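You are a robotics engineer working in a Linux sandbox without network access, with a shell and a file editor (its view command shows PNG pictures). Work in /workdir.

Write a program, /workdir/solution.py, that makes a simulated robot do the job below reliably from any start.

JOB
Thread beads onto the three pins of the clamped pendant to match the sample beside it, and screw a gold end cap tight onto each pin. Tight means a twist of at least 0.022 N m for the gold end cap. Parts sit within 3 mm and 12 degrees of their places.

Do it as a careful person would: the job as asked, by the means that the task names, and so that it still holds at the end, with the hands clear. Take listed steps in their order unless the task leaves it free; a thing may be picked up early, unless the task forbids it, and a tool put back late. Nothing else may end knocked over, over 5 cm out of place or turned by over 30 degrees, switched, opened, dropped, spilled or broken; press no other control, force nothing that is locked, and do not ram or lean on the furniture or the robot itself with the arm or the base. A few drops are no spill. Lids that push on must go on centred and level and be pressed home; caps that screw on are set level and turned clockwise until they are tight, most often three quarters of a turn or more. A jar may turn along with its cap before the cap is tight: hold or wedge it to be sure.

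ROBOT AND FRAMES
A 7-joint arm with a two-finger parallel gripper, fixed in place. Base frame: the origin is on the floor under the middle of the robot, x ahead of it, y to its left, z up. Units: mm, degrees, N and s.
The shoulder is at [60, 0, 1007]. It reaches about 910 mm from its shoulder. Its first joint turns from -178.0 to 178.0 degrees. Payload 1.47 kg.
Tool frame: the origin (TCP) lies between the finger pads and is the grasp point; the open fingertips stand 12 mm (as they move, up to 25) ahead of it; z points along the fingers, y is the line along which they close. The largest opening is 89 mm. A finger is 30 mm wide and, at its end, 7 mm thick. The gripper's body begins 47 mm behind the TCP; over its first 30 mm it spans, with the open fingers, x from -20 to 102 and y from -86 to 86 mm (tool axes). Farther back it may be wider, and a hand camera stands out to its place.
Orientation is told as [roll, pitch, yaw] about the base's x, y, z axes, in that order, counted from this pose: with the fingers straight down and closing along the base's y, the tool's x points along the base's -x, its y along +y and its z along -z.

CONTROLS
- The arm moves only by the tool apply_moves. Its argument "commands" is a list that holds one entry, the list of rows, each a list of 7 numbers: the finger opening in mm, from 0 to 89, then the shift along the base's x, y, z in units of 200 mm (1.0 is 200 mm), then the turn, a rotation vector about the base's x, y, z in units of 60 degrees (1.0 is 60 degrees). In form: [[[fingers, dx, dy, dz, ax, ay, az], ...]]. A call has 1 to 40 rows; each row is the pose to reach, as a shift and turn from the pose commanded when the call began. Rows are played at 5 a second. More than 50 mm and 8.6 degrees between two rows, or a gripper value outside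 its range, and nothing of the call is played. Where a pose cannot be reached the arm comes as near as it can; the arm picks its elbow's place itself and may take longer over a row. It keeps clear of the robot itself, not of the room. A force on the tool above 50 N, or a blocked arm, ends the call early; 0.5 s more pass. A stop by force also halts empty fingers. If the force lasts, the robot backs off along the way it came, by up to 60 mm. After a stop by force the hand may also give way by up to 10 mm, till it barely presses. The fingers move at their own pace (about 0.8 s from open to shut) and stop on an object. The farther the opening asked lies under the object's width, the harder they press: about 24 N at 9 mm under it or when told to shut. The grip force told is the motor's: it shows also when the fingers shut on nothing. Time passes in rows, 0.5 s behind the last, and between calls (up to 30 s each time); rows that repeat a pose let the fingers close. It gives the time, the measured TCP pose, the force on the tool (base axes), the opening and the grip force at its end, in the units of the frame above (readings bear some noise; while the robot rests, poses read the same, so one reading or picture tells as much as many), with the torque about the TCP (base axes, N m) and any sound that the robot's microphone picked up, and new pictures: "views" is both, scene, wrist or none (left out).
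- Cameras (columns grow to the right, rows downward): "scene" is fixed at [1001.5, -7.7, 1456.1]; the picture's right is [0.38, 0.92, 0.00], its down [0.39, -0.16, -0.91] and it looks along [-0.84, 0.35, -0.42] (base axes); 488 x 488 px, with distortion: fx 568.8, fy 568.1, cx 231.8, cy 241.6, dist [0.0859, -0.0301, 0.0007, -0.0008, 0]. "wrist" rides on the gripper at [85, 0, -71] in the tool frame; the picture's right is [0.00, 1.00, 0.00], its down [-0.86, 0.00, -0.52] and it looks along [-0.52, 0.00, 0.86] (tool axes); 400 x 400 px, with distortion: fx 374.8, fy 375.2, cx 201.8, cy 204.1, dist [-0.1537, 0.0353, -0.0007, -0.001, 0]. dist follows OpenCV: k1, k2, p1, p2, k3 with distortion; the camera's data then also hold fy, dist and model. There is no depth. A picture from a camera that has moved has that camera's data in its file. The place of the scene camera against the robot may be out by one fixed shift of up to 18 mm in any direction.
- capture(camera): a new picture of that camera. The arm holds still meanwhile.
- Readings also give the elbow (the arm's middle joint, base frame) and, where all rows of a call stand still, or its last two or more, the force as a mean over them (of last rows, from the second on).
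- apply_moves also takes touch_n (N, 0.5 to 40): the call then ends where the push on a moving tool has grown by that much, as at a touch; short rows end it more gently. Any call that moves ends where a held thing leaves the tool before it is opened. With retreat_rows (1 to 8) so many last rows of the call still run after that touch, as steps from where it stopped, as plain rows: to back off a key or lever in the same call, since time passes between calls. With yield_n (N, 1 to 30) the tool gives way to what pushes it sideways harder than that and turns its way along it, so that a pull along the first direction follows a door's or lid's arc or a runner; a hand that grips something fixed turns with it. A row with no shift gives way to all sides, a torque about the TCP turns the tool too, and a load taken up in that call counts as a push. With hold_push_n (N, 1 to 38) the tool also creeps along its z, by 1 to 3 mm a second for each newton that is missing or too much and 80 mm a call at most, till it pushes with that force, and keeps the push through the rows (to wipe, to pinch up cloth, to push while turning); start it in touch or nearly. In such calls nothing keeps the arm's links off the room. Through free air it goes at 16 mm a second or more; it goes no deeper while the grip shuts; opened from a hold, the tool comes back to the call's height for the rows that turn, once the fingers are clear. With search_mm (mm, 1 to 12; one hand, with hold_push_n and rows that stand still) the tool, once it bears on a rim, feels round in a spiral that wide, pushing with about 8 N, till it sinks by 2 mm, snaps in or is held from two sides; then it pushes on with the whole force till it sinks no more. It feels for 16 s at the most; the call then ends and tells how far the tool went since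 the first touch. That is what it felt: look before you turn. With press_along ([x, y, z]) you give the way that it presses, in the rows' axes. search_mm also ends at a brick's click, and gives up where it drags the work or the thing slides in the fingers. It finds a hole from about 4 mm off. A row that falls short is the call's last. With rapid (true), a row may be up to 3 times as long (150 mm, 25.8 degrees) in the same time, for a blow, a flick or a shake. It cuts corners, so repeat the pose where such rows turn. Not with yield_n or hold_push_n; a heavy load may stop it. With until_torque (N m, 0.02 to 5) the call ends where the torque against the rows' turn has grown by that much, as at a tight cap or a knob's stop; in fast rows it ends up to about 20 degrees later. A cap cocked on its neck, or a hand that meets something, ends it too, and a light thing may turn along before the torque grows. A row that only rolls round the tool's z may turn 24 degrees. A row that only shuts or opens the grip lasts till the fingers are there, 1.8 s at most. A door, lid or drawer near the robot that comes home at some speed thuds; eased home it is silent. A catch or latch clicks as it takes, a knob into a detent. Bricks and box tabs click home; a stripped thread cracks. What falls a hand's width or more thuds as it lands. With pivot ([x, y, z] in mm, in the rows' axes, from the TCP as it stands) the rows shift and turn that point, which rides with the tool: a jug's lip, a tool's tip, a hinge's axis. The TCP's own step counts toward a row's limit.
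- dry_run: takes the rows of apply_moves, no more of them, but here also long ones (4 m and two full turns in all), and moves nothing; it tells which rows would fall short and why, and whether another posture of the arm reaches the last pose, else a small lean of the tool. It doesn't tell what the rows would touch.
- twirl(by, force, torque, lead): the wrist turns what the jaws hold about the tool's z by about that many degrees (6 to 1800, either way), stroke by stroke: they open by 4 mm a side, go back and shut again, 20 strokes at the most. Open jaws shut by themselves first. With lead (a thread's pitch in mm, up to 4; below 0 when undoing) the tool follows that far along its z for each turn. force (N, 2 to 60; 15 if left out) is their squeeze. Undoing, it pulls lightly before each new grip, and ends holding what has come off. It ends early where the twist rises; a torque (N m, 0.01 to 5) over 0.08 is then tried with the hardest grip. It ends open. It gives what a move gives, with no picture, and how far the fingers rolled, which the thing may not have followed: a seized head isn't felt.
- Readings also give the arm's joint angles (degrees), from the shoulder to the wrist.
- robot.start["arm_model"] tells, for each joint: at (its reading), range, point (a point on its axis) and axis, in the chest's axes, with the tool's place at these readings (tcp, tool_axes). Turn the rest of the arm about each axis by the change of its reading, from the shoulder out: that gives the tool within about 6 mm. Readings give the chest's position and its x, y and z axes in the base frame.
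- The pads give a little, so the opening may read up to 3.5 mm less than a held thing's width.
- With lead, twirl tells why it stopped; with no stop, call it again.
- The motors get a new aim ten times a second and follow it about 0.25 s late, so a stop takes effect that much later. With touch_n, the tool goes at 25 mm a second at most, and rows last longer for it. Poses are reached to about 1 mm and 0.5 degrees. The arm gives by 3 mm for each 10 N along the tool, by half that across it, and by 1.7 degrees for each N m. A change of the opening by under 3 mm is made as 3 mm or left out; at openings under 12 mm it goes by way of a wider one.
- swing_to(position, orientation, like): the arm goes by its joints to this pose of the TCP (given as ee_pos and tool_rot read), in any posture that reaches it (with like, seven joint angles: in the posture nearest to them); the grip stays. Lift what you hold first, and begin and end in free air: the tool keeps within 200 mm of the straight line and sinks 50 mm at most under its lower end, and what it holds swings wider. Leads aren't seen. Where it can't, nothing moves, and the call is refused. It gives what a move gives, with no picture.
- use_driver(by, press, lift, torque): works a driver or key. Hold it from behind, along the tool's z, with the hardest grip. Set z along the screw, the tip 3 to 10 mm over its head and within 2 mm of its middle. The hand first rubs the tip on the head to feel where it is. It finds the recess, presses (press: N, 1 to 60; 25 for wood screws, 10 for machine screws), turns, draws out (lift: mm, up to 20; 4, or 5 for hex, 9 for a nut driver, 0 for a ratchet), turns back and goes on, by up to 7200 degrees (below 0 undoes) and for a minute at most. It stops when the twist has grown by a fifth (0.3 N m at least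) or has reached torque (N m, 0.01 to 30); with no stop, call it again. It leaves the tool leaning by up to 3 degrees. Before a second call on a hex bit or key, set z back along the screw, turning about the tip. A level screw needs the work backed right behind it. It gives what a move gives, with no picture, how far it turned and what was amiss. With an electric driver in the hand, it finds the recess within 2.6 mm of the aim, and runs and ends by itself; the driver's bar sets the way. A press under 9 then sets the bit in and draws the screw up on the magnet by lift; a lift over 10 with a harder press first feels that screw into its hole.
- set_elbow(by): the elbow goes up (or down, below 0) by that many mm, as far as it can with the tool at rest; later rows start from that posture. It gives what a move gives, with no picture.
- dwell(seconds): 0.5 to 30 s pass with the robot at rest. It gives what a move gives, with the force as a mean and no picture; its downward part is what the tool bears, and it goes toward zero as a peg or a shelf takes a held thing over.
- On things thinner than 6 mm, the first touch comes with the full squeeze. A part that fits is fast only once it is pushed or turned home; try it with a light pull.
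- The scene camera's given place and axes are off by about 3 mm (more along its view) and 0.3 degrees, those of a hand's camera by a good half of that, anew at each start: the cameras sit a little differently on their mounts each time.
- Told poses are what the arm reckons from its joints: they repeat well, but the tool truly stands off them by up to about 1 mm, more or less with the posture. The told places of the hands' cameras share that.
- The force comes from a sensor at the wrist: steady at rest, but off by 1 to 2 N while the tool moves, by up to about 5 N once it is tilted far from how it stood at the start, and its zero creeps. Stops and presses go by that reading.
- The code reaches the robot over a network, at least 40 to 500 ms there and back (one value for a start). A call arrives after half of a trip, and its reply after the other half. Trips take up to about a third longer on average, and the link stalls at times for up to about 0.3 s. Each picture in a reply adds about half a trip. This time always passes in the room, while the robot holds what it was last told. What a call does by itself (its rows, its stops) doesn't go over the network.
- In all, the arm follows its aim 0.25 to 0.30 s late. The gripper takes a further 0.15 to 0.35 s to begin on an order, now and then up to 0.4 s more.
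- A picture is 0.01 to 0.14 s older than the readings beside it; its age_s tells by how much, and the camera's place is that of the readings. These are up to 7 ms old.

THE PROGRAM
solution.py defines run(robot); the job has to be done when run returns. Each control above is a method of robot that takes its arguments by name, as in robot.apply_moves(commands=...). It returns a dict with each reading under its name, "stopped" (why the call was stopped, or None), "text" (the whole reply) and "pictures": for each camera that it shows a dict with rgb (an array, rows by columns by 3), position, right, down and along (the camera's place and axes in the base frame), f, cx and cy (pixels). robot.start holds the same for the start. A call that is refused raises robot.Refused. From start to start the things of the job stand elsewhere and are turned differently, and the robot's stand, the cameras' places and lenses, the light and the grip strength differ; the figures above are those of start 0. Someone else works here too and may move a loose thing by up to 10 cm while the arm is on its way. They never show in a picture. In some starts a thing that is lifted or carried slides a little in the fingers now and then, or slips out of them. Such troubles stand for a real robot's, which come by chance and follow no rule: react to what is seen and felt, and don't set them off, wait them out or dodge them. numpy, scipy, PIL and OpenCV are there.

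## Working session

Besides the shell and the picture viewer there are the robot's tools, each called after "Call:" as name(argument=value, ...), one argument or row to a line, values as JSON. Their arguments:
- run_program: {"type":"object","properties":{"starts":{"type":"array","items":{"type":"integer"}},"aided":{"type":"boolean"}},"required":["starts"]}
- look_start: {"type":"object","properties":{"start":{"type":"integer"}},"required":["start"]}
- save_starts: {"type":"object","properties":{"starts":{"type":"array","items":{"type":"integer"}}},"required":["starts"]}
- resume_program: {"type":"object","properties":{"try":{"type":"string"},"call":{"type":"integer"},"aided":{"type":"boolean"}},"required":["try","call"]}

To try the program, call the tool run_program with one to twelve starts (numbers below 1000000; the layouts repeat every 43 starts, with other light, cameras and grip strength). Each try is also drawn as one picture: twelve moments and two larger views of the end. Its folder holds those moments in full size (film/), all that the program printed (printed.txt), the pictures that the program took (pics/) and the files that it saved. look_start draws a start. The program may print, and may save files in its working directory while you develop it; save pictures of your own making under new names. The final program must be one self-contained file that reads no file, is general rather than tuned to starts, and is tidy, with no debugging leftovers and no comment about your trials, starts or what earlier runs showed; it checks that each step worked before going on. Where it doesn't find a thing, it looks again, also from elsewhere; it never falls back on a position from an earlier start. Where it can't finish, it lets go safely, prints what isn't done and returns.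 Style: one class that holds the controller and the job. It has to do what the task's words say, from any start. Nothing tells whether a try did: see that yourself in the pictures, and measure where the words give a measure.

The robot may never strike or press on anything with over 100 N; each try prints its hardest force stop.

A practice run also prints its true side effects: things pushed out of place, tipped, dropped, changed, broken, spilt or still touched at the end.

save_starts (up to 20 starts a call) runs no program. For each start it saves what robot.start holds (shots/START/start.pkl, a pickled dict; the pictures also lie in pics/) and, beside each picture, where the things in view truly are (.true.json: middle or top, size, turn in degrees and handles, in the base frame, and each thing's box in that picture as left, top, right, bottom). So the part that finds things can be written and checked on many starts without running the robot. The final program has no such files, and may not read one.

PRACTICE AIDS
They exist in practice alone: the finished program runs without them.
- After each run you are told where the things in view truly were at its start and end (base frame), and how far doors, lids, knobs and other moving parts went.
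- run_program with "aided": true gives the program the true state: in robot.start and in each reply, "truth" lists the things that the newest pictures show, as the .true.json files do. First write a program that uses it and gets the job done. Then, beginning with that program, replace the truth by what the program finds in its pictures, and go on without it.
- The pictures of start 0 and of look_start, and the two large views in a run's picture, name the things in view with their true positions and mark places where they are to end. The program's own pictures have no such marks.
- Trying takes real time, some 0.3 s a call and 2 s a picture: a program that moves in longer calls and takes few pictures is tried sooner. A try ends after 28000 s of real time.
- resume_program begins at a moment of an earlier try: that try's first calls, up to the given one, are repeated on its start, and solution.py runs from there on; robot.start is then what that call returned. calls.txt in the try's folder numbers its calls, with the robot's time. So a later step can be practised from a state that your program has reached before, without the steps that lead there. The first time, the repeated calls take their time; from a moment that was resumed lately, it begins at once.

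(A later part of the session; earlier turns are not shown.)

```bash
cd /workdir && cat src/3_motion.py src/4_setup.py
```

```text
    # ------------------------------------------------------------------ moving

    def azimuth(self, point):
        return self.bearing(point[..., :2] - self.shoulder[:2])

    def unwound(self, pose):
        """The same pose with its heading counted from straight out, as the last joint turns."""
        pose = np.array(pose, float)
        outward = self.azimuth(pose)
        pose[..., 3] = outward + self.wrap(pose[..., 3] - outward)
        return pose

    def note(self, reply):
        """Takes in a reply's readings, and keeps track of the pose that was last commanded."""
        self.reply = reply
        place = np.array(reply["ee_pos"], float)
        turn = Rotation.from_euler("xyz", reply["tool_rot"], degrees=True) * Rotation.from_quat(
            [0, 1, 0, 0])
        tool = turn.as_matrix()
        self.pose = self.unwound([*place, self.bearing(tool[:, 1]) + 90,
                                  np.degrees(np.arctan2(tool[2, 0], -tool[2, 2]))])
        self.width = reply["gripper_width"]
        if self.aim is not None and not reply["stopped"]:
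            lag, twist = place - self.aim[0], (turn * self.aim[1].inv()).as_rotvec(degrees=True)
            if np.linalg.norm(lag) < 1.2 and np.linalg.norm(twist) < 1.0:
                place = self.aim[0] + lag / 4
                turn = Rotation.from_rotvec(twist / 4, degrees=True) * self.aim[1]
        self.aim = place, turn
        return reply

    def aim_at(self, pose):
        self.aim = pose[:3], Rotation.from_matrix(self.axes(pose))

    def rows_for(self, poses):
        turns = Rotation.from_matrix(self.axes(poses)) * self.aim[1].inv()
        return np.column_stack([np.full(len(poses), self.opening), (poses[:, :3] - self.aim[0]) / 200,
                                turns.as_rotvec(degrees=True) / 60]).tolist()

    def send(self, poses, **options):
        poses = np.array(poses, float)
        reply = self.robot.apply_moves(commands=[self.rows_for(poses)], **options)
        self.aim_at(poses[-1])
        return self.note(reply)

    def steps_along(self, waypoints, start=None, stride=44.0):
        """Poses, one row apart, on the straight lines through the waypoints."""
        steps, here = [], self.pose if start is None else start
        for goal in self.unwound(waypoints):
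            gap = goal - here
            count = max(np.linalg.norm(gap[:3]) / stride, np.linalg.norm(gap[3:]) / 7.3)
            if count > 1e-3 or not steps:
                steps += list(np.linspace(here, goal, int(count) + 2)[1:])
            here = goal
        return np.array(steps)

    def move(self, *waypoints, stride=44.0, rest=0, **options):
        """Goes through the waypoints; tells whether the hand got to the last one."""
        steps = self.steps_along(waypoints, stride=stride)
        views = options.pop("views", "none")
        while len(steps):
            turned = np.linalg.norm(steps[:, 3:] - self.pose[3:], axis=1)
            count = int(np.clip(np.argmax(np.append(turned, 999) > 100), 1, 36))
            part, steps = steps[:count], steps[count:]
            if not len(steps):
                part, options["views"] = np.vstack([part] + [part[-1]] * rest), views
            self.send(part, **options)
            gap = self.pose - part[-1]
            if self.reply["stopped"] or np.linalg.norm(gap[:3]) > 4 or np.linalg.norm(self.wrap(gap[3:])) > 2:
                return False
        return True

    def shifted(self, shift, pose=None):
        return (self.pose if pose is None else pose) + np.append(shift, [0, 0])

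    def withdrawn(self, pose, distance):
        """The pose drawn back along the fingers by one distance or several."""
        return pose - np.multiply.outer(distance, np.append(self.axes(pose)[:, 2], [0, 0]))

    def set_fingers(self, opening, rest=1, **options):
        self.opening = opening
        self.note(self.robot.apply_moves(commands=[[[opening] + [0.0] * 6] * (1 + rest)], **options))

    def swing_home(self, azimuth):
        """Brings the arm into its working posture, elbow up, high over the bench."""
        pose = self.holding_pose(self.shoulder + 450 * self.unit(azimuth) + 340 * UP, CAMERA_PLACE,
                                 azimuth, CAMERA_TILT)
        for _ in range(2):
            try:
                reply = self.robot.swing_to(
                    position=pose[:3].tolist(), like=[float(azimuth), -20.0, 0.0, 90.0, 0.0, 80.0, 0.0],
                    orientation=[0.0, CAMERA_TILT, float(self.wrap(azimuth - 180))])
                self.aim_at(pose)
                self.note(reply)
                return
            except self.robot.Refused:
                print("swing refused")  #dbg
                self.note(self.robot.set_elbow(by=200))
                self.move(self.raised(self.pose, self.lowest(pose)), pose)

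    # ------------------------------------------------------------------ keeping clear

    @staticmethod
    def hand_boxes(opening):
        """Boxes round the hand as (least, greatest) corners in tool axes, for y of either sign."""
        half = opening / 2
        return np.array([
            [(-15, -1, 3), (15, half + 7.5, FINGERTIP)],
            [(-16, -1, -22), (16, half + 15, 3)],
            [(-15, -1, -33), (15, min(half + 33, 80), -22)],
            [(-15, -1, -62), (15, min(half + 52, 86), -33)],
            [(-24, -1, -80), (33, 53, -44)],
            [(-38, -1, -150), (38, 53, -80)],
            [(-58, -1, -133), (-38, 30, -83)],
            [(33, -1, -133), (106, 17, -62)],
            [(-70, -1, -300), (70, 70, -150)]])

    def clearance(self, poses, opening, points):
        """For each pose, the gap between the hand and the nearest of the points."""
        gaps = np.full(len(poses), 99.0)
        if len(points):
            local = ((points - poses[:, None, :3]) @ self.axes(poses)).astype(np.float32)
            x, y, z = local[..., 0], np.abs(local[..., 1]), local[..., 2]
            for least, most in self.hand_boxes(opening).tolist():
                outside = np.maximum.reduce([least[0] - x, x - most[0], y - most[1],
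                                             least[2] - z, z - most[2]])
                gaps = np.minimum(gaps, outside.min(1))
        return gaps

    def lowest(self, poses):
        """The height of the hand's lowest corner."""
        corners = np.array([(x, 0, z) for box in self.hand_boxes(WIDE_OPEN)
                            for x, z in product(box[:, 0], box[:, 2])])
        return poses[..., 2] + (self.axes(poses)[..., 2, :] @ corners.T).min(-1)

    def reach_left(self, poses):
        """How much farther the arm could stretch, fold or turn its last joint, whichever is least."""
        along = self.axes(poses)[..., 2]
        wrist = poses[..., :3] - 247 * along - self.shoulder
        axial = np.sum(wrist * along, -1)
        radial = np.linalg.norm(wrist - axial[..., None] * along, axis=-1) - 76
        return np.minimum.reduce([
            630 - np.hypot(axial, radial), np.linalg.norm(wrist[..., :2], axis=-1) - 190,
            160 - np.abs(self.wrap(poses[..., 3] - self.bearing(wrist)))])

    def raised(self, pose, floor):
        """The pose lifted until the hand is above the floor, and drawn in as the reach requires."""
        pose = self.shifted(max(floor - self.lowest(pose), 0) * UP, pose)
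        inward = np.outer(np.arange(0, 200, 5), np.append(-self.unit(self.azimuth(pose)), [0, 0]))
        return (pose + inward)[np.argmax(self.reach_left(pose + inward) > 0)]

    def clear_way(self, way, opening):
        """Whether the hand can follow the waypoints; it needs less room close to a tight end."""
        steps, ends = self.steps_along(way, stride=12), np.array([self.pose, way[-1]])
        if self.reach_left(steps).min() < min(-10, self.reach_left(ends).min() - 3):
            return False
        room = self.clearance(ends, opening, self.fixtures) - 1
        needed = np.min(room + np.linalg.norm(steps[:, None] - ends, axis=2) / 8, axis=1)
        return np.all(self.clearance(steps, opening, self.fixtures)
                      > np.minimum(needed, np.clip(room.min(), 7, 12)))

    def go(self, goal, **options):
        """Takes the lowest way past the clamp and the sample, or else a detour; tells if it arrived."""
        ends = np.array([self.pose, self.unwound(goal)])
        for spread, height in product(np.linspace(0, 1, 60) ** 0.25, (35, 70, 105, TALLEST + 15)):
            corners = ends + spread * self.random.normal(0, [30, 30, 0, 15, 15], (2, 5))
            line = np.linspace(*(self.raised(pose, self.bench + height) for pose in corners), 5)
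            way = [self.raised(pose, self.bench + height) for pose in line] + [ends[1]]
            if self.clear_way(way, max(self.opening, self.width)):
                if spread: print("detour", round(spread ** 4 * 59), height, *ends)  #dbg
                return self.move(*way, **options)
        print("no way", *ends)  #dbg
        return False

    def go_high(self):
        """Lifts the hand well above the work; tells whether it is there."""
        self.go(self.raised(self.pose, self.bench + TALLEST + 70))
        return self.lowest(self.pose) > self.bench + TALLEST + 50

    def travel(self, goal, opening=None, **options):
        """Goes to the goal, by way of the working posture if the arm has wound itself up."""
        self.opening = self.opening if opening is None else opening
        joints = self.reply["joint angles"]
        for afresh in (abs(joints[2]) > (50 if self.grip is None else 85) or joints[5] < 8, True):
            if afresh and self.go_high():
                self.swing_home(self.azimuth(goal))
            if self.go(goal, **options):
                return True
            print("travel short", self.pose, goal, self.reply["stopped"])  #dbg
            if self.reply["stopped"]:
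                break
        return False

    def lower(self, *stages, touch=3.0, along=-UP):
        """Goes straight on in stages of (distance, step); tells whether something stopped it."""
        depths = [0.0]
        for distance, step in stages:
            if distance > 0:
                depths += list(depths[-1] + np.linspace(0, distance, int(distance / step) + 2)[1:])
        poses = np.append(self.aim[0], self.pose[3:]) + np.outer(depths[1:] + depths[-1:], [*along, 0, 0])
        return bool(self.send(poses, touch_n=touch)["stopped"])

    def rise(self, height):
        self.move(self.raised(self.pose, self.lowest(self.pose) + height))

    def add_fixture(self, thing, blocks):
        """Enters a tall thing as blocks of (half length, half width, foot, top) about its place."""
        for length, width, foot, top in blocks:
            x, y, z = np.meshgrid(*(np.linspace(a, b, int((b - a) / 9) + 2) for a, b in (
                (-length, length), (-width, width), (foot, top))))
            shell = (abs(x) == length) | (abs(y) == width) | (z == top)
            points = np.column_stack([x[shell], y[shell]]) @ self.plan_axes(thing.turn)
            self.fixtures = np.vstack([self.fixtures, thing.place + points + np.outer(z[shell], UP)])

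    # ------------------------------------------------------------------ looking

    def holding_pose(self, place, local, heading, lean=0.0):
        """The hand's pose that brings a point given in tool axes to this place."""
        pose = np.array([*place, heading, lean], float)
        pose[:3] -= self.axes(pose) @ local
        return pose

    def viewing_pose(self, target, heading, lean, distance, right=0.0, down=0.0):
        """The pose from which the target is seen at this distance, so far off the picture's middle."""
        looking = self.axes(np.array([0, 0, 0, heading, lean - CAMERA_TILT], float))
        place = target - looking @ [-down, right, distance]
        return self.holding_pose(place, CAMERA_PLACE, heading, lean)

    def look(self, pose, opening=None):
        """A wrist picture from this pose, or from as near to it as the hand gets."""
        self.travel(pose, opening, rest=2, views="wrist")
        return self.picture()

    def picture(self):
        shown = self.reply.get("pictures") or self.robot.capture(camera="wrist")["pictures"]
        return self.add_view(shown["wrist"], self.pose, self.width)

    # ------------------------------------------------------------------ finding the work

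    def look_down(self, places, heading, height):
        """Pictures from straight above these places, or from as near to them as the arm gets."""
        poses = [self.holding_pose(np.append(place[:2], self.bench + height), CAMERA_PLACE, heading,
                                   CAMERA_TILT) for place in places]
        return [self.look(self.raised(pose, self.bench + TALLEST + 50), WIDE_OPEN) for pose in poses]

    def find_clamp(self):
        """Looks over the bench, first where the scene camera points, until the clamp shows."""
        scene = self.robot.start["pictures"]["scene"]
        place, along = np.array(scene["position"]), np.array(scene["along"])
        first = self.azimuth(place + along * (self.bench + TALLEST - place[2]) / along[2])
        circle = self.unit(np.arange(0.0, 360.0, 30.0))[:, :2]
        pattern = [("dark", 6, 35 * circle), ("plain", 3, 50 * circle),
                   ("gold", SEAT_HEIGHT - 2, [(x, 0) for x in (-34, -17, 0, 17, 34)])]
        for turn in (0, 40, -40, 80, -80, 120, -120):
            azimuth = np.clip(first + turn, -140, 140)
            self.swing_home(azimuth)
            outward, left = self.plan_axes(azimuth)
            middle = self.shoulder + 460 * outward
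            views = self.look_down([middle + y * left for y in (-120, 0, 120)], azimuth, 420)
            self.balance_colours(views)
            self.bench = self.measure_bench(views, middle)
            clamp = self.locate(views, pattern, middle)
            print("clamp", clamp, self.bench, self.cast)  #dbg
            if clamp.match > 0.55:
                self.enter_clamp(clamp)
                return
            self.bench = self.shoulder[2] - 70
        raise RuntimeError("the clamp was not found")

    def enter_clamp(self, clamp):
        """Notes where the clamp stands, and the bearing across its pins that leads away from the robot."""
        azimuth = self.azimuth(clamp.place)
        self.clamp, self.outward = clamp, azimuth + self.wrap(clamp.turn + 90 - azimuth, 180)
        self.fixtures = self.fixtures[:0]
        self.add_fixture(clamp, CLAMP_BLOCKS)

    def pin_strip(self, view, foot, heights, reach):
        """The picture on an upright strip through a pin, facing the camera: rows are heights."""
        across = self.unit(self.bearing(foot - view.place) + 90)
        offsets = np.arange(-reach, reach + 0.05, 0.1)
        points = foot + heights[:, None, None] * UP + offsets[:, None] * across
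        return points, self.sample(view, view.rgb, points)[0], self.sample(view, view.chroma, points)[0]

    def sight_pin(self, view, foot, reach):
        """The direction of a pin's middle line in the camera's own axes."""
        points, rgb, chroma = self.pin_strip(view, foot, np.arange(14.0, 42.0, 0.7), reach)
        middle = ndimage.gaussian_filter1d(self.tint(chroma, "gold").mean(0), 8)[30:-30].argmax() + 30
        near = slice(middle - 30, middle + 31)
        rgb = rgb[:, near]
        behind = np.linspace(rgb[:, :5].mean(1), rgb[:, -5:].mean(1), rgb.shape[1], axis=1)
        unlike = np.median(np.linalg.norm(rgb - behind, axis=2), axis=0)
        cover = np.clip(unlike / (0.4 * unlike.max() + 1e-6) - 0.4, 1e-6, 1)
        line = cover @ points[:, near].mean(0) / cover.sum()
        return view.axes @ (line - view.place)

    def measure_pins(self):
        """Places the three pins, and the camera on its mount, by sight and then by touch."""
        pattern = [("gold", SEAT_HEIGHT + up, [(x, 0)]) for x in PIN_PLACES for up in (12, 22, 32)]
        for distance in (182, 200):
            target = self.clamp.place + (SEAT_HEIGHT + 30) * UP
            poses = [self.viewing_pose(target, self.outward + turn, 0, distance, right)
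                     for turn, right in ((-90, -65), (-90, 65), (0, 0), (90, -65), (90, 65))]
            views = [self.look(self.raised(pose, self.bench + TALLEST)) for pose in poses]
            self.measure_bias(views[:2] + views[3:])
            for view in views:
                self.mount_camera(view, self.mount)
            row = self.locate(views, pattern, self.clamp.place, reach=65, step=1)
            print("row", row)  #dbg
            if row.match > 0.15:
                self.enter_clamp(row)
            if not self.fit_pins(views):
                continue
            seen = self.pins[1].tip
            self.travel(self.holding_pose(seen + 7 * UP, [0, 11.5, FINGERTIP], self.outward + 90), 16)
            touched = self.lower((14, 1.3))
            felt = self.pose[2] - FINGERTIP
            self.rise(20)
            print("felt", touched, seen, felt)  #dbg
            if touched:
                self.mount[2] += seen[2] - felt
                self.bench = self.clamp.place[2] = felt - MIDDLE_PIN_HEIGHT
                if self.fit_pins(views):
                    return
        raise RuntimeError("the pins could not be made out")

    def fit_pins(self, views):
        """Fits the pins and the camera's mount to the views; tells whether they agree."""
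        feet = (self.clamp.place + SEAT_HEIGHT * UP
                + np.outer(PIN_PLACES, self.unit(self.outward + 90)))

        def misses(guess):
            gaps = []
            for view, seen in zip(views, sights):
                self.mount_camera(view, guess[:6])
                rays = self.unit(self.bearing(seen @ view.axes) + 90)[:, :2]
                gaps += list(np.sum((guess[6:].reshape(3, 2) - view.place[:2]) * rays, 1))
            return np.concatenate([gaps, 0.1 * guess[:2], [10 * (guess[2] - self.mount[2])], guess[3:6]])

        mount = self.mount
        for view in views:
            self.mount_camera(view, mount)
        for reach in (8, 6, 4):
            sights = [np.array([self.sight_pin(view, foot, reach) for foot in feet]) for view in views]
            fit = least_squares(misses, np.append(mount, feet[:, :2]), loss="soft_l1", f_scale=0.2)
            mount, feet[:, :2] = fit.x[:6], fit.x[6:].reshape(3, 2)
            error = np.median(np.abs(misses(fit.x)[:-6]))
        print("pins", feet.ravel(), mount, error)  #dbg
        spacing = np.linalg.norm(np.diff(feet, axis=0), axis=1)
        if error > 0.4 or np.abs(spacing - np.diff(PIN_PLACES)).max() > 1.5:
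            return False
        self.mount = mount
        self.enter_clamp(SimpleNamespace(place=feet[1] - SEAT_HEIGHT * UP,
                                         turn=self.bearing(feet[2] - feet[0])))
        self.pins = [SimpleNamespace(tip=self.sight_tip(views, foot), top=foot[2], side=side,
                                     beads=0, capped=False)
                     for foot, side in zip(feet, (-90, 90, 90))]
        return True

    def sight_tip(self, views, foot):
        """Where a pin ends: up to there it differs from what lies to either side of it."""
        heights, tips = np.arange(15.0, 95.0, 0.25), []
        for view in views:
            _, rgb, _ = self.pin_strip(view, foot, heights, 2.5)
            unlike = np.minimum(*(np.linalg.norm(rgb[:, 17:34] - rgb[:, [side]], axis=2).mean(1)
                                  for side in (0, -1)))
            tips.append(heights[np.cumsum(
                np.minimum(unlike / np.median(unlike[:80]), 0.8) - 0.4).argmax()])
        print("tips", foot[2] + np.array(tips))  #dbg
        return foot + np.median(tips) * UP

    def survey(self, number=0):
        """Looks down on the bench to both sides of the clamp; later rounds look from elsewhere."""
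        outward, left = self.plan_axes(self.outward)
        ahead, aside = ((0, 0), (110, 60), (-70, -60))[number % 3]
        places = [self.clamp.place + ahead * outward + (aside + y) * left
                  for y in np.linspace(-330, 330, 6)]
        if np.linalg.norm(places[0] - self.pose[:3]) > np.linalg.norm(places[-1] - self.pose[:3]):
            places.reverse()
        return self.look_down(places, self.outward, 400)

    def find_sample(self):
        stand = [(x, y) for x in (-36, 0, 36) for y in (-22, 22)]
        around = [(x, y) for x in (-60, 0, 60) for y in (-45, 45)] + [(-60, 0), (60, 0)]
        pattern = [("gold", height, [(x, 0)]) for x, height in zip(PIN_PLACES, (121, 142, 121))]
        pattern += [("dark", 42, stand), ("plain", 3, around)]
        views = []
        for number in range(3):
            views += self.survey(number)
            sample = self.locate(views, pattern, self.clamp.place)
            print("sample", sample)  #dbg
            if sample.match > 0.6:
                self.model = sample
                self.add_fixture(sample, SAMPLE_BLOCKS)
                self.enter_spots(views)
                self.overview, self.boards = views, self.find_boards(views)
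                return
        raise RuntimeError("the sample was not found")

    def in_sight(self, place, target, margin):
        """Whether the line from the target to a camera's place passes the clamp and the sample."""
        line = (place - target) / np.linalg.norm(place - target)
        along = (self.fixtures - target) @ line
        beside = np.linalg.norm(self.fixtures - target - np.outer(along, line), axis=1)
        return not np.any((along > 12) & (beside < margin))

    def enter_spots(self, views):
        """Adds the pieces that these views show to those known, by colour and rough place."""
        for view in views:
            for spot in self.spot_pieces(view):
                if (np.linalg.norm(spot.place - self.clamp.place) > WORK_RADIUS
                        or not self.in_sight(view.place, spot.place, 9)):
                    continue
                known = [s for s in self.spots if np.linalg.norm(s.place[:2] - spot.place[:2]) < 13]
                if not known:
                    self.spots.append(spot)
                elif known[0].strength < spot.strength:
                    vars(known[0]).update(vars(spot))

    def free_to_look(self, poses):
        return ((self.reach_left(poses) > 0) & (self.lowest(poses) > self.bench + 30)
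                & (self.clearance(poses, WIDE_OPEN, self.fixtures) > 12))

    def side_views(self, thing, angles, earlier=()):
        """Slanting pictures of a row of pins, from about these angles off its front or back."""
        target = thing.place + (SEAT_HEIGHT + 38) * UP
        poses = self.unwound([self.viewing_pose(target, heading, lean, distance, 0, down)
                              for heading in thing.turn + np.arange(0, 360, 9)
                              for distance in (178, 190, 205, 225)
                              for lean, down in ((-25, 20), (-12, 35), (0, 45))])
        poses = poses[self.free_to_look(poses)]
        sights = target - poses[:, :3] - self.axes(poses) @ CAMERA_PLACE
        askew = self.wrap(self.bearing(sights) - thing.turn - 90, 180)
        views = list(earlier)
        for angle in angles:
            stale = sum(np.abs(self.wrap(self.bearing(sights) - self.bearing(target - view.place))) < 10
                        for view in views)
            cost = (1.5 * np.abs(askew - angle) + 3 * np.maximum(np.abs(askew) - 45, 0) + 40 * stale
                    + np.linalg.norm(sights, axis=1) / 2 - sights[:, 2] / 3
                    + np.abs(poses[:, 3:] - self.pose[3:]).sum(1) / 15)
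            views.append(self.look(poses[cost.argmin()], WIDE_OPEN))
        return views

    def close_views(self, target, earlier):
        """Two near pictures of a place on the bench, one steep and one slanting, from a new side."""
        options = []
        for heading, lean, distance in product(self.outward + np.arange(-180, 180, 30),
                                               (0, -20, 20, 40), (160, 185, 215, 250, 300)):
            pair = self.unwound([self.viewing_pose(target, heading, lean, distance, -45, -45),
                                 self.viewing_pose(target, heading, lean, distance + 15, 35, 30)])
            stale = sum(abs(self.wrap(heading - view.pose[3])) < 50 for view in earlier)
            options.append((4 * distance + 150 * stale + 6 * abs(lean) + abs(pair[0, 3] - self.pose[3]),
                            pair))
        options.sort(key=lambda option: option[0])
        for margin, (_, pair) in product((14, 7), options):
            if self.free_to_look(pair).all() and all(
                    self.in_sight(p[:3] + self.axes(p) @ CAMERA_PLACE, target, margin) for p in pair):
                return [self.look(pose, WIDE_OPEN) for pose in pair]
        return []
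```

```bash
cd /workdir && cat src/5_fit.py
```

```text
    # ------------------------------------------------------------------ telling pieces apart

    def outline_map(self, view, middle, colour=None):
        """Rays from a piece's middle across the line of sight, rated for where its colour ends."""
        distance = np.linalg.norm(middle - view.place)
        sight = (middle - view.place) / distance
        across = np.cross(view.axes[1], sight)
        across /= np.linalg.norm(across)
        plane = np.array([across, np.cross(sight, across)])
        chart = SimpleNamespace(view=view, middle=middle, sight=sight, rating=None,
                                rays=self.unit(RAY_ANGLES)[:, :2] @ plane,
                                normals=self.unit(NORMAL_ANGLES)[:, :2] @ plane - 7.5 / distance * sight)
        if colour:
            points = middle + chart.rays[:, None] * RAY_STEPS[:, None]
            rgb, seen = self.sample(view, view.rgb, points)
            chroma = ndimage.gaussian_filter1d(self.sample(view, view.chroma, points)[0], 0.6, 0, mode="wrap")
            ground = np.median(chroma[:, RAY_STEPS > 13], axis=(0, 1))
            own = self.tint(chroma - np.clip(ground, -0.03, 0.03), colour) * seen
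            gain = np.cumsum(own - 0.35, 1) * RAY_STEPS[1]
            gain -= gain.max(1, keepdims=True)
            edge = np.linalg.norm(ndimage.gaussian_filter1d(rgb, 1.0, 1, order=1), axis=2) * np.exp(gain / 0.7)
            chart.rating = edge / (edge.max(1, keepdims=True) + 0.3) + 0.1 * np.maximum(gain, -4)
        return chart

    def stances(self, guesses):
        """Middles, bore axes and the two directions across them, from rows of
        [x, y, z, bearing of the axis, its tilt, spin about it]."""
        tilt, spin = np.radians(guesses[:, 4:5]), np.radians(guesses[:, 5:6])
        ahead, left = self.unit(guesses[:, 3]), self.unit(guesses[:, 3] + 90)
        axis, down = ahead * np.sin(tilt) + UP * np.cos(tilt), ahead * np.cos(tilt) - UP * np.sin(tilt)
        return (guesses[:, :3], axis, down * np.cos(spin) + left * np.sin(spin),
                left * np.cos(spin) - down * np.sin(spin))

    def extent(self, shape, guesses, directions):
        """How far each guessed piece reaches from its middle in each direction."""
        sides, outline = SHAPES[shape]
        along, flat, other = (v @ directions.T for v in self.stances(guesses)[1:])
        spread = np.hypot(flat, other)
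        if sides:
            sector = 2 * np.pi / sides
            spread = spread * np.cos(np.arctan2(other, flat) % sector - sector / 2)
        return np.maximum.reduce([radius * spread + height * along for radius, height in outline])

    def outline_radii(self, shape, guesses, chart):
        support = (self.extent(shape, guesses, chart.normals)
                   + (guesses[:, :3] - chart.middle) @ chart.normals.T)
        nearness = (1 / np.maximum(support, 0.5)).astype(np.float32)
        return 1 / (nearness[:, NEAR_NORMALS] * NEAR_COSINES).max(2)

    def bore_match(self, shape, guesses, chart):
        """Above zero where the bore should show and is dark, below zero where it is not."""
        middle, axis, flat, other = self.stances(guesses)
        facing = axis @ -chart.sight
        end = middle + axis * np.sign(facing)[:, None] * (SHAPES[shape][1][-1][1] - BORE_SINK)
        circle = self.unit(np.arange(0.0, 360.0, 36.0))
        spokes = circle[:, :1] * flat[:, None] + circle[:, 1:2] * other[:, None]
        radii = np.array([BORE_RADIUS - 0.6, BORE_RADIUS + 0.7, 4.0, 5.8])[:, None, None]
        light, _ = self.sample(chart.view, chart.view.light, end[:, None, None] + radii * spokes[:, None])
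        contrast = np.tanh((light[:, 1] - light[:, 0]) / 0.5).mean(1) - 0.25
        if shape == "ribbed":
            # The metal bead's hollow end mirrors the dark above it, out to its bright rim.
            contrast = 0.5 * contrast + np.tanh((light[:, 3] - light[:, 2]) / 0.5).mean(1) + 0.1
        shows = np.clip((np.abs(facing) - 0.2) / 0.3, 0, 1)
        return contrast * shows * ((facing < 0) | (shape != "cap"))

    def edge_match(self, view, points, tangents):
        """About 1 where a sharp edge runs through a point along its tangent, less where none does."""
        run = self.project(view, points + 0.1 * tangents) - self.project(view, points)
        x, y = np.moveaxis(run / np.linalg.norm(run, axis=-1, keepdims=True), -1, 0)
        xx, xy, yy = np.moveaxis(self.sample(view, view.edges, points)[0], -1, 0)
        return xx + yy - 3 * (xx * x * x + 2 * xy * x * y + yy * y * y)

    def outline_match(self, shape, guesses, chart):
        """For each guess and ray, how well the picture bears out the guessed outline."""
        radii = np.minimum(self.outline_radii(shape, guesses, chart), RAY_STEPS[-2])
        points = chart.middle + chart.rays * radii[..., None]
        marks = self.edge_match(chart.view, points, np.roll(points, 1, 1) - np.roll(points, -1, 1))
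        if chart.rating is None:
            return marks
        part, whole = np.modf(radii / RAY_STEPS[1])
        ray, whole = np.arange(len(chart.rays)), whole.astype(int)
        return 0.5 * marks + 0.7 * (chart.rating[ray, whole] * (1 - part) + chart.rating[ray, whole + 1] * part)

    def match(self, shape, guesses, charts):
        """How well each guessed piece explains the pictures; about 1 when it fits."""
        return np.mean([self.outline_match(shape, guesses, chart).mean(1)
                        + 0.4 * self.bore_match(shape, guesses, chart) for chart in charts], 0)

    def maximise(self, rate, least, most, size=48, rounds=45):
        """Differential evolution within the bounds: the best guess and its rating."""
        flock = self.random.uniform(least, most, (6 * size, len(least)))
        marks = rate(flock)
        kept = np.argsort(-marks)[:size]
        flock, marks = flock[kept], marks[kept]
        for _ in range(rounds):
            leader = flock[np.argsort(-marks)[self.random.integers(size // 5, size=size)]]
            one, other = flock[self.random.integers(size, size=(2, size))]
            pace = self.random.uniform(0.4, 0.9, (size, 1))
            trial = np.clip(flock + pace * (leader - flock + one - other), least, most)
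            trial_marks = rate(trial)
            better = trial_marks > marks
            flock[better], marks[better] = trial[better], trial_marks[better]
        return flock[marks.argmax()], marks.max()

    def resting(self, shape, guesses):
        """The same guesses, with the height counted to the middle instead of the lowest point."""
        return guesses + self.extent(shape, guesses, -UP[None]) * [0, 0, 1, 0, 0, 0]

    def shapes_of(self, colour):
        """The shapes that come in this colour: only caps are gold, and ribbed beads are silver."""
        if colour == "gold":
            return ["cap"]
        return ["barrel", "round", "cube", "hexagonal"] + ["ribbed"] * (colour == "pale")

    def fit_shapes(self, spot, views):
        """Fits every shape, standing, leaning and lying, to a spot in near views; best first."""
        charts = [self.outline_map(view, spot.place, spot.colour) for view in views]

        def rate(guesses):
            off_level = np.abs(np.abs(guesses[:, 2] - self.bench - BOARD / 2) - BOARD / 2)
            return self.match(shape, self.resting(shape, guesses), charts) - 0.03 * off_level ** 2

        fits = []
        for shape in self.shapes_of(spot.colour):
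            spin = 360 / SHAPES[shape][0] if SHAPES[shape][0] else 0
            ranges = [("standing", (0, 0, 0), (BOARD, 0, 0, spin), 0.0),
                      ("leaning", (0, 21, 0), (0, 360, 40, spin), 0.08)]
            ranges += [("lying", (bearing - 10, 90, 0), (BOARD, bearing + 100, 90, 0), 0.03)
                       for bearing in range(0, 360 if shape == "cap" else 180, 90)]
            for stance, least, (step, *most), doubt in ranges:
                guess, mark = self.maximise(rate, [*(spot.place[:2] - 5), self.bench - 1.5, *least],
                                            [*(spot.place[:2] + 5), self.bench + step + 1.5, *most])
                fits.append(SimpleNamespace(
                    shape=shape, stance=stance, spot=spot, views=views, mark=mark - doubt,
                    ground=guess[2], guess=self.resting(shape, guess[None])[0]))
        return sorted(fits, key=lambda fit: -fit.mark)

    def refit(self, piece, view, middle, slack):
        """Fits a known piece near a pose, within a slack for each number of its guess."""
        chart = self.outline_map(view, middle[:3], piece.spot.colour)
        return self.maximise(lambda g: self.match(piece.shape, g, [chart]),
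                             middle - slack, middle + slack, 32, 25)

    def glares(self, view, spot):
        """Whether a pale piece is lost in a reflection of the lamp."""
        rgb, _ = self.sample(view, view.rgb, self.level_grid(spot.place, 14, 1, spot.place[2]))
        return spot.colour == "pale" and np.mean(rgb.max(2) > 250) > 0.2

    def inspect(self, spot):
        """Looks closely at a spot until it is clear what lies there and how; None if nothing."""
        taken, views, best = [], [], None
        for _ in range(4):
            fresh = self.close_views(spot.place, taken)
            taken += fresh
            fresh = [view for view in fresh if not self.glares(view, spot)]
            again = [s.place for view in fresh for s in self.spot_pieces(view)
                     if s.colour == spot.colour and np.linalg.norm(s.place - spot.place) < 22]
            if again and best is None:
                spot.place = np.median(again + [again[0], spot.place], axis=0)
            views += fresh
            if len(views) < 2 or not fresh:
                continue
            best, *others = self.fit_shapes(spot, views)
            rival = next(fit for fit in others if (fit.shape, fit.stance) != (best.shape, best.stance)
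                         or abs(self.wrap(fit.guess[3] - best.guess[3], 180)) > 40)
            print("inspect", spot.colour, spot.place, best.shape, best.stance, best.guess, round(best.ground - self.bench, 1), round(best.mark, 2), "|", rival.shape, rival.stance, round(rival.mark, 2))  #dbg
            if best.mark < 0.35:
                views, best = [], None
                if not again or len(taken) > 2:
                    break
                continue
            spot.place, spot.shape = best.guess[:3], best.shape
            if best.mark > rival.mark + 0.05 or len(views) > 4:
                break
        if best is None:
            self.forget(spot)
            self.blanks.append(spot.place)
        return best

    def forget(self, spot):
        self.spots = [other for other in self.spots if other is not spot]

    def blanks_at(self, spot):
        """How often a close look at this place has shown nothing."""
        return sum(np.linalg.norm(place[:2] - spot.place[:2]) < 13 for place in self.blanks)

    def find_piece(self, colour, shape):
        """A fresh fit of a piece of this kind; looks over the bench again where none is known."""
        for number in range(5):
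            if number == 3:
                self.spots = [spot for spot in self.spots if spot.colour != colour]
            if number:
                self.enter_spots(self.survey(number - 1))
            for _ in range(8):
                spots = [s for s in self.spots if s.colour == colour and s.shape in (None, shape)]
                if not spots:
                    break
                spot = min(spots, key=lambda s: (s.shape is None, self.blanks_at(s), s.strength < 0.56,
                                                 np.linalg.norm(s.place - self.pose[:3])))
                piece = self.inspect(spot)
                if piece is not None and piece.shape == shape:
                    return piece
                if piece is None and spot.strength > 0.56 and self.blanks_at(spot) < 3:
                    self.enter_spots(self.look_down([spot.place], self.outward, 330))
        raise RuntimeError(f"no {colour} {shape} piece was found")

    # ------------------------------------------------------------------ reading a row of beads

    def place_sample(self, views):
        """Sets the sample's place and turn exactly, by its three gold caps."""
        golds = [cv2.GaussianBlur(self.feature(view, "gold"), (0, 0), 1.5) for view in views]
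        heights = np.outer([pin.tip[2] - self.bench + 1 for pin in self.pins], UP)
        across, up = (v.ravel() for v in np.meshgrid([-8, -4.5, 0, 4.5, 8], [-4, 0, 3, 10]))
        inside = (np.abs(across) < 6) & (up < 7)

        def places(guesses):
            return (self.model.place + guesses[:, None] * [1, 1, 0] + heights
                    + np.array(PIN_PLACES)[:, None] * self.unit(self.model.turn + guesses[:, 2:]))

        def rate(guesses):
            caps, total = places(guesses), 0
            for view, gold in zip(views, golds):
                right = self.unit(self.bearing(self.model.place - view.place) + 90)
                tint, _ = self.sample(view, gold, caps[:, :, None] + np.outer(across, right) + np.outer(up, UP))
                total += tint[..., inside].mean((1, 2)) - tint[..., ~inside].mean((1, 2))
            return total / len(views)

        guess, _ = self.maximise(rate, [-12, -12, -20], [12, 12, 20])
        tops = []
        for cap in places(guess[None])[0]:
            charts = [self.outline_map(view, cap, "gold") for view in views]
            middle, slack = np.append(cap, [0, 0, 0]), np.array([4, 4, 0, 0, 0, 0])
            tops.append(self.maximise(lambda g: self.match("cap", g, charts),
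                                      middle - slack, middle + slack)[0][:2])
        self.model.place[:2], self.model.turn = np.mean(tops, 0), self.bearing(tops[2] - tops[0])
        print("placed", self.model.place, self.model.turn, np.linalg.norm(np.diff(tops, axis=0), axis=1))  #dbg

    def near_side(self, view, foot):
        """Points on the side of a threaded bead that faces the camera, given its lower end."""
        toward, right = self.plan_axes(self.bearing(view.place - foot))
        across, up = np.meshgrid(np.linspace(-4, 4, 17), [2.5, 4.0, 5.5])
        return foot + 6.5 * toward + across[..., None] * right + up[..., None] * UP

    def threaded_match(self, shape, guesses, charts):
        """How well the lower outline and the upright edges of a threaded bead show."""
        sides, (radius, half) = SHAPES[shape][0], SHAPES[shape][1][-1]
        total = 0
        for chart in charts:
            shown = chart.rays[:, 2] / chart.rays[:, 2].max() < np.sin(np.arctan((2 * half - 6) / 7))
            total += self.outline_match(shape, guesses, chart)[:, shown].mean(1)
            if sides:
                corners = self.unit(guesses[:, 3:4] + guesses[:, 5:6] + (np.arange(sides) + 0.5) * 360 / sides)
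                points = (guesses[:, None, None, :3] + (radius + 0.9) * corners[:, :, None]
                          + np.outer([-3, -1, 1, 3], UP))
                facing = corners @ -chart.sight > 0.55
                total += 0.25 * ((self.edge_match(chart.view, points, UP).mean(2) - 0.12) * facing).sum(1)
        return total / len(charts)

    def read_bead(self, views, foot, turn):
        """The bead whose lower end is at this point, with its lead over the next likeliest shape."""
        patches = [(view, self.near_side(view, foot)) for view in views]
        chroma = np.array([self.sample(view, view.chroma, points)[0] for view, points in patches])
        light = np.array([self.sample(view, view.light, points)[0] for view, points in patches])
        tints = {c: self.tint(chroma, c).mean() for c in COLOURS if c not in ("pale", "gold")}
        colour = max(tints, key=tints.get) if max(tints.values()) > 0.3 else "pale"
        stripes = np.median(np.abs(np.diff(light, axis=2)))
        print("  tints", round(max(tints.values()), 2), round(stripes, 3), end=" ")  #dbg
        if colour == "pale" and stripes > 0.045:
            return SimpleNamespace(colour=colour, shape="ribbed", spin=0, lead=1, middle=foot + 4.5 * UP)
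        charts = [self.outline_map(view, foot + 3 * UP) for view in views]
        fits = []
        for shape in ("barrel", "round", "cube", "hexagonal"):
            sides, half = SHAPES[shape][0], SHAPES[shape][1][-1][1]
            middle = np.array([*(foot + half * UP), turn, 0, 90])
            slack = np.array([1.1, 1.1, 1.4, 0, 0, 180 / sides if sides else 0])
            guess, mark = self.maximise(lambda g: self.threaded_match(shape, g, charts),
                                        middle - slack, middle + slack, 32, 25)
            fits.append(SimpleNamespace(colour=colour, shape=shape, spin=guess[5] - 90, mark=mark,
                                        middle=guess[:3]))
        best, *others = sorted(fits, key=lambda fit: -fit.mark)
        best.lead = best.mark - others[0].mark
        print(colour, best.shape, round(best.spin), others[0].shape[:3], round(best.mark, 2), round(best.lead, 2), best.middle - foot - SHAPES[best.shape][1][-1][1] * UP)  #dbg
        return best

    def read_stack(self, views, foot, top, turn):
        """The beads on one pin, from the bottom up."""
        beads = []
        while foot[2] < top - 5:
            beads.append(self.read_bead(views, foot, turn))
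            half = SHAPES[beads[-1].shape][1][-1][1]
            foot = np.append(foot[:2], (foot[2] + half + beads[-1].middle[2]) / 2 + half + 0.1)
        return beads

    def read_sample(self):
        views = self.side_views(self.model, (-35, 0, 35))
        views = self.side_views(self.model, (25, 10, -20), views)
        self.place_sample(views)
        self.enter_clamp(self.clamp)
        self.add_fixture(self.model, SAMPLE_BLOCKS)
        turn = self.outward + 90 + self.wrap(self.model.turn - self.outward - 90, 180)
        for pin, along in zip(self.pins, PIN_PLACES):
            foot = self.model.place + along * self.unit(turn) + (SEAT_HEIGHT + 1.2) * UP
            pin.wanted = self.read_stack(views, foot, pin.tip[2] - 6, turn)
        outer = [("pink", "barrel"), ("teal", "cube"), ("pale", "round")]  #dbg
        middle = [("pale", "ribbed"), ("purple", "hexagonal"), ("pink", "round"), ("blue", "barrel"), ("pale", "cube")]  #dbg
        for pin, wanted in zip(self.pins, (outer, middle, outer)):  #dbg
            if [(b.colour, b.shape) for b in pin.wanted] != wanted: print("MISREAD"); pin.wanted = [SimpleNamespace(colour=c, shape=s, spin=15 * (s == "hexagonal")) for c, s in wanted]  #dbg
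```

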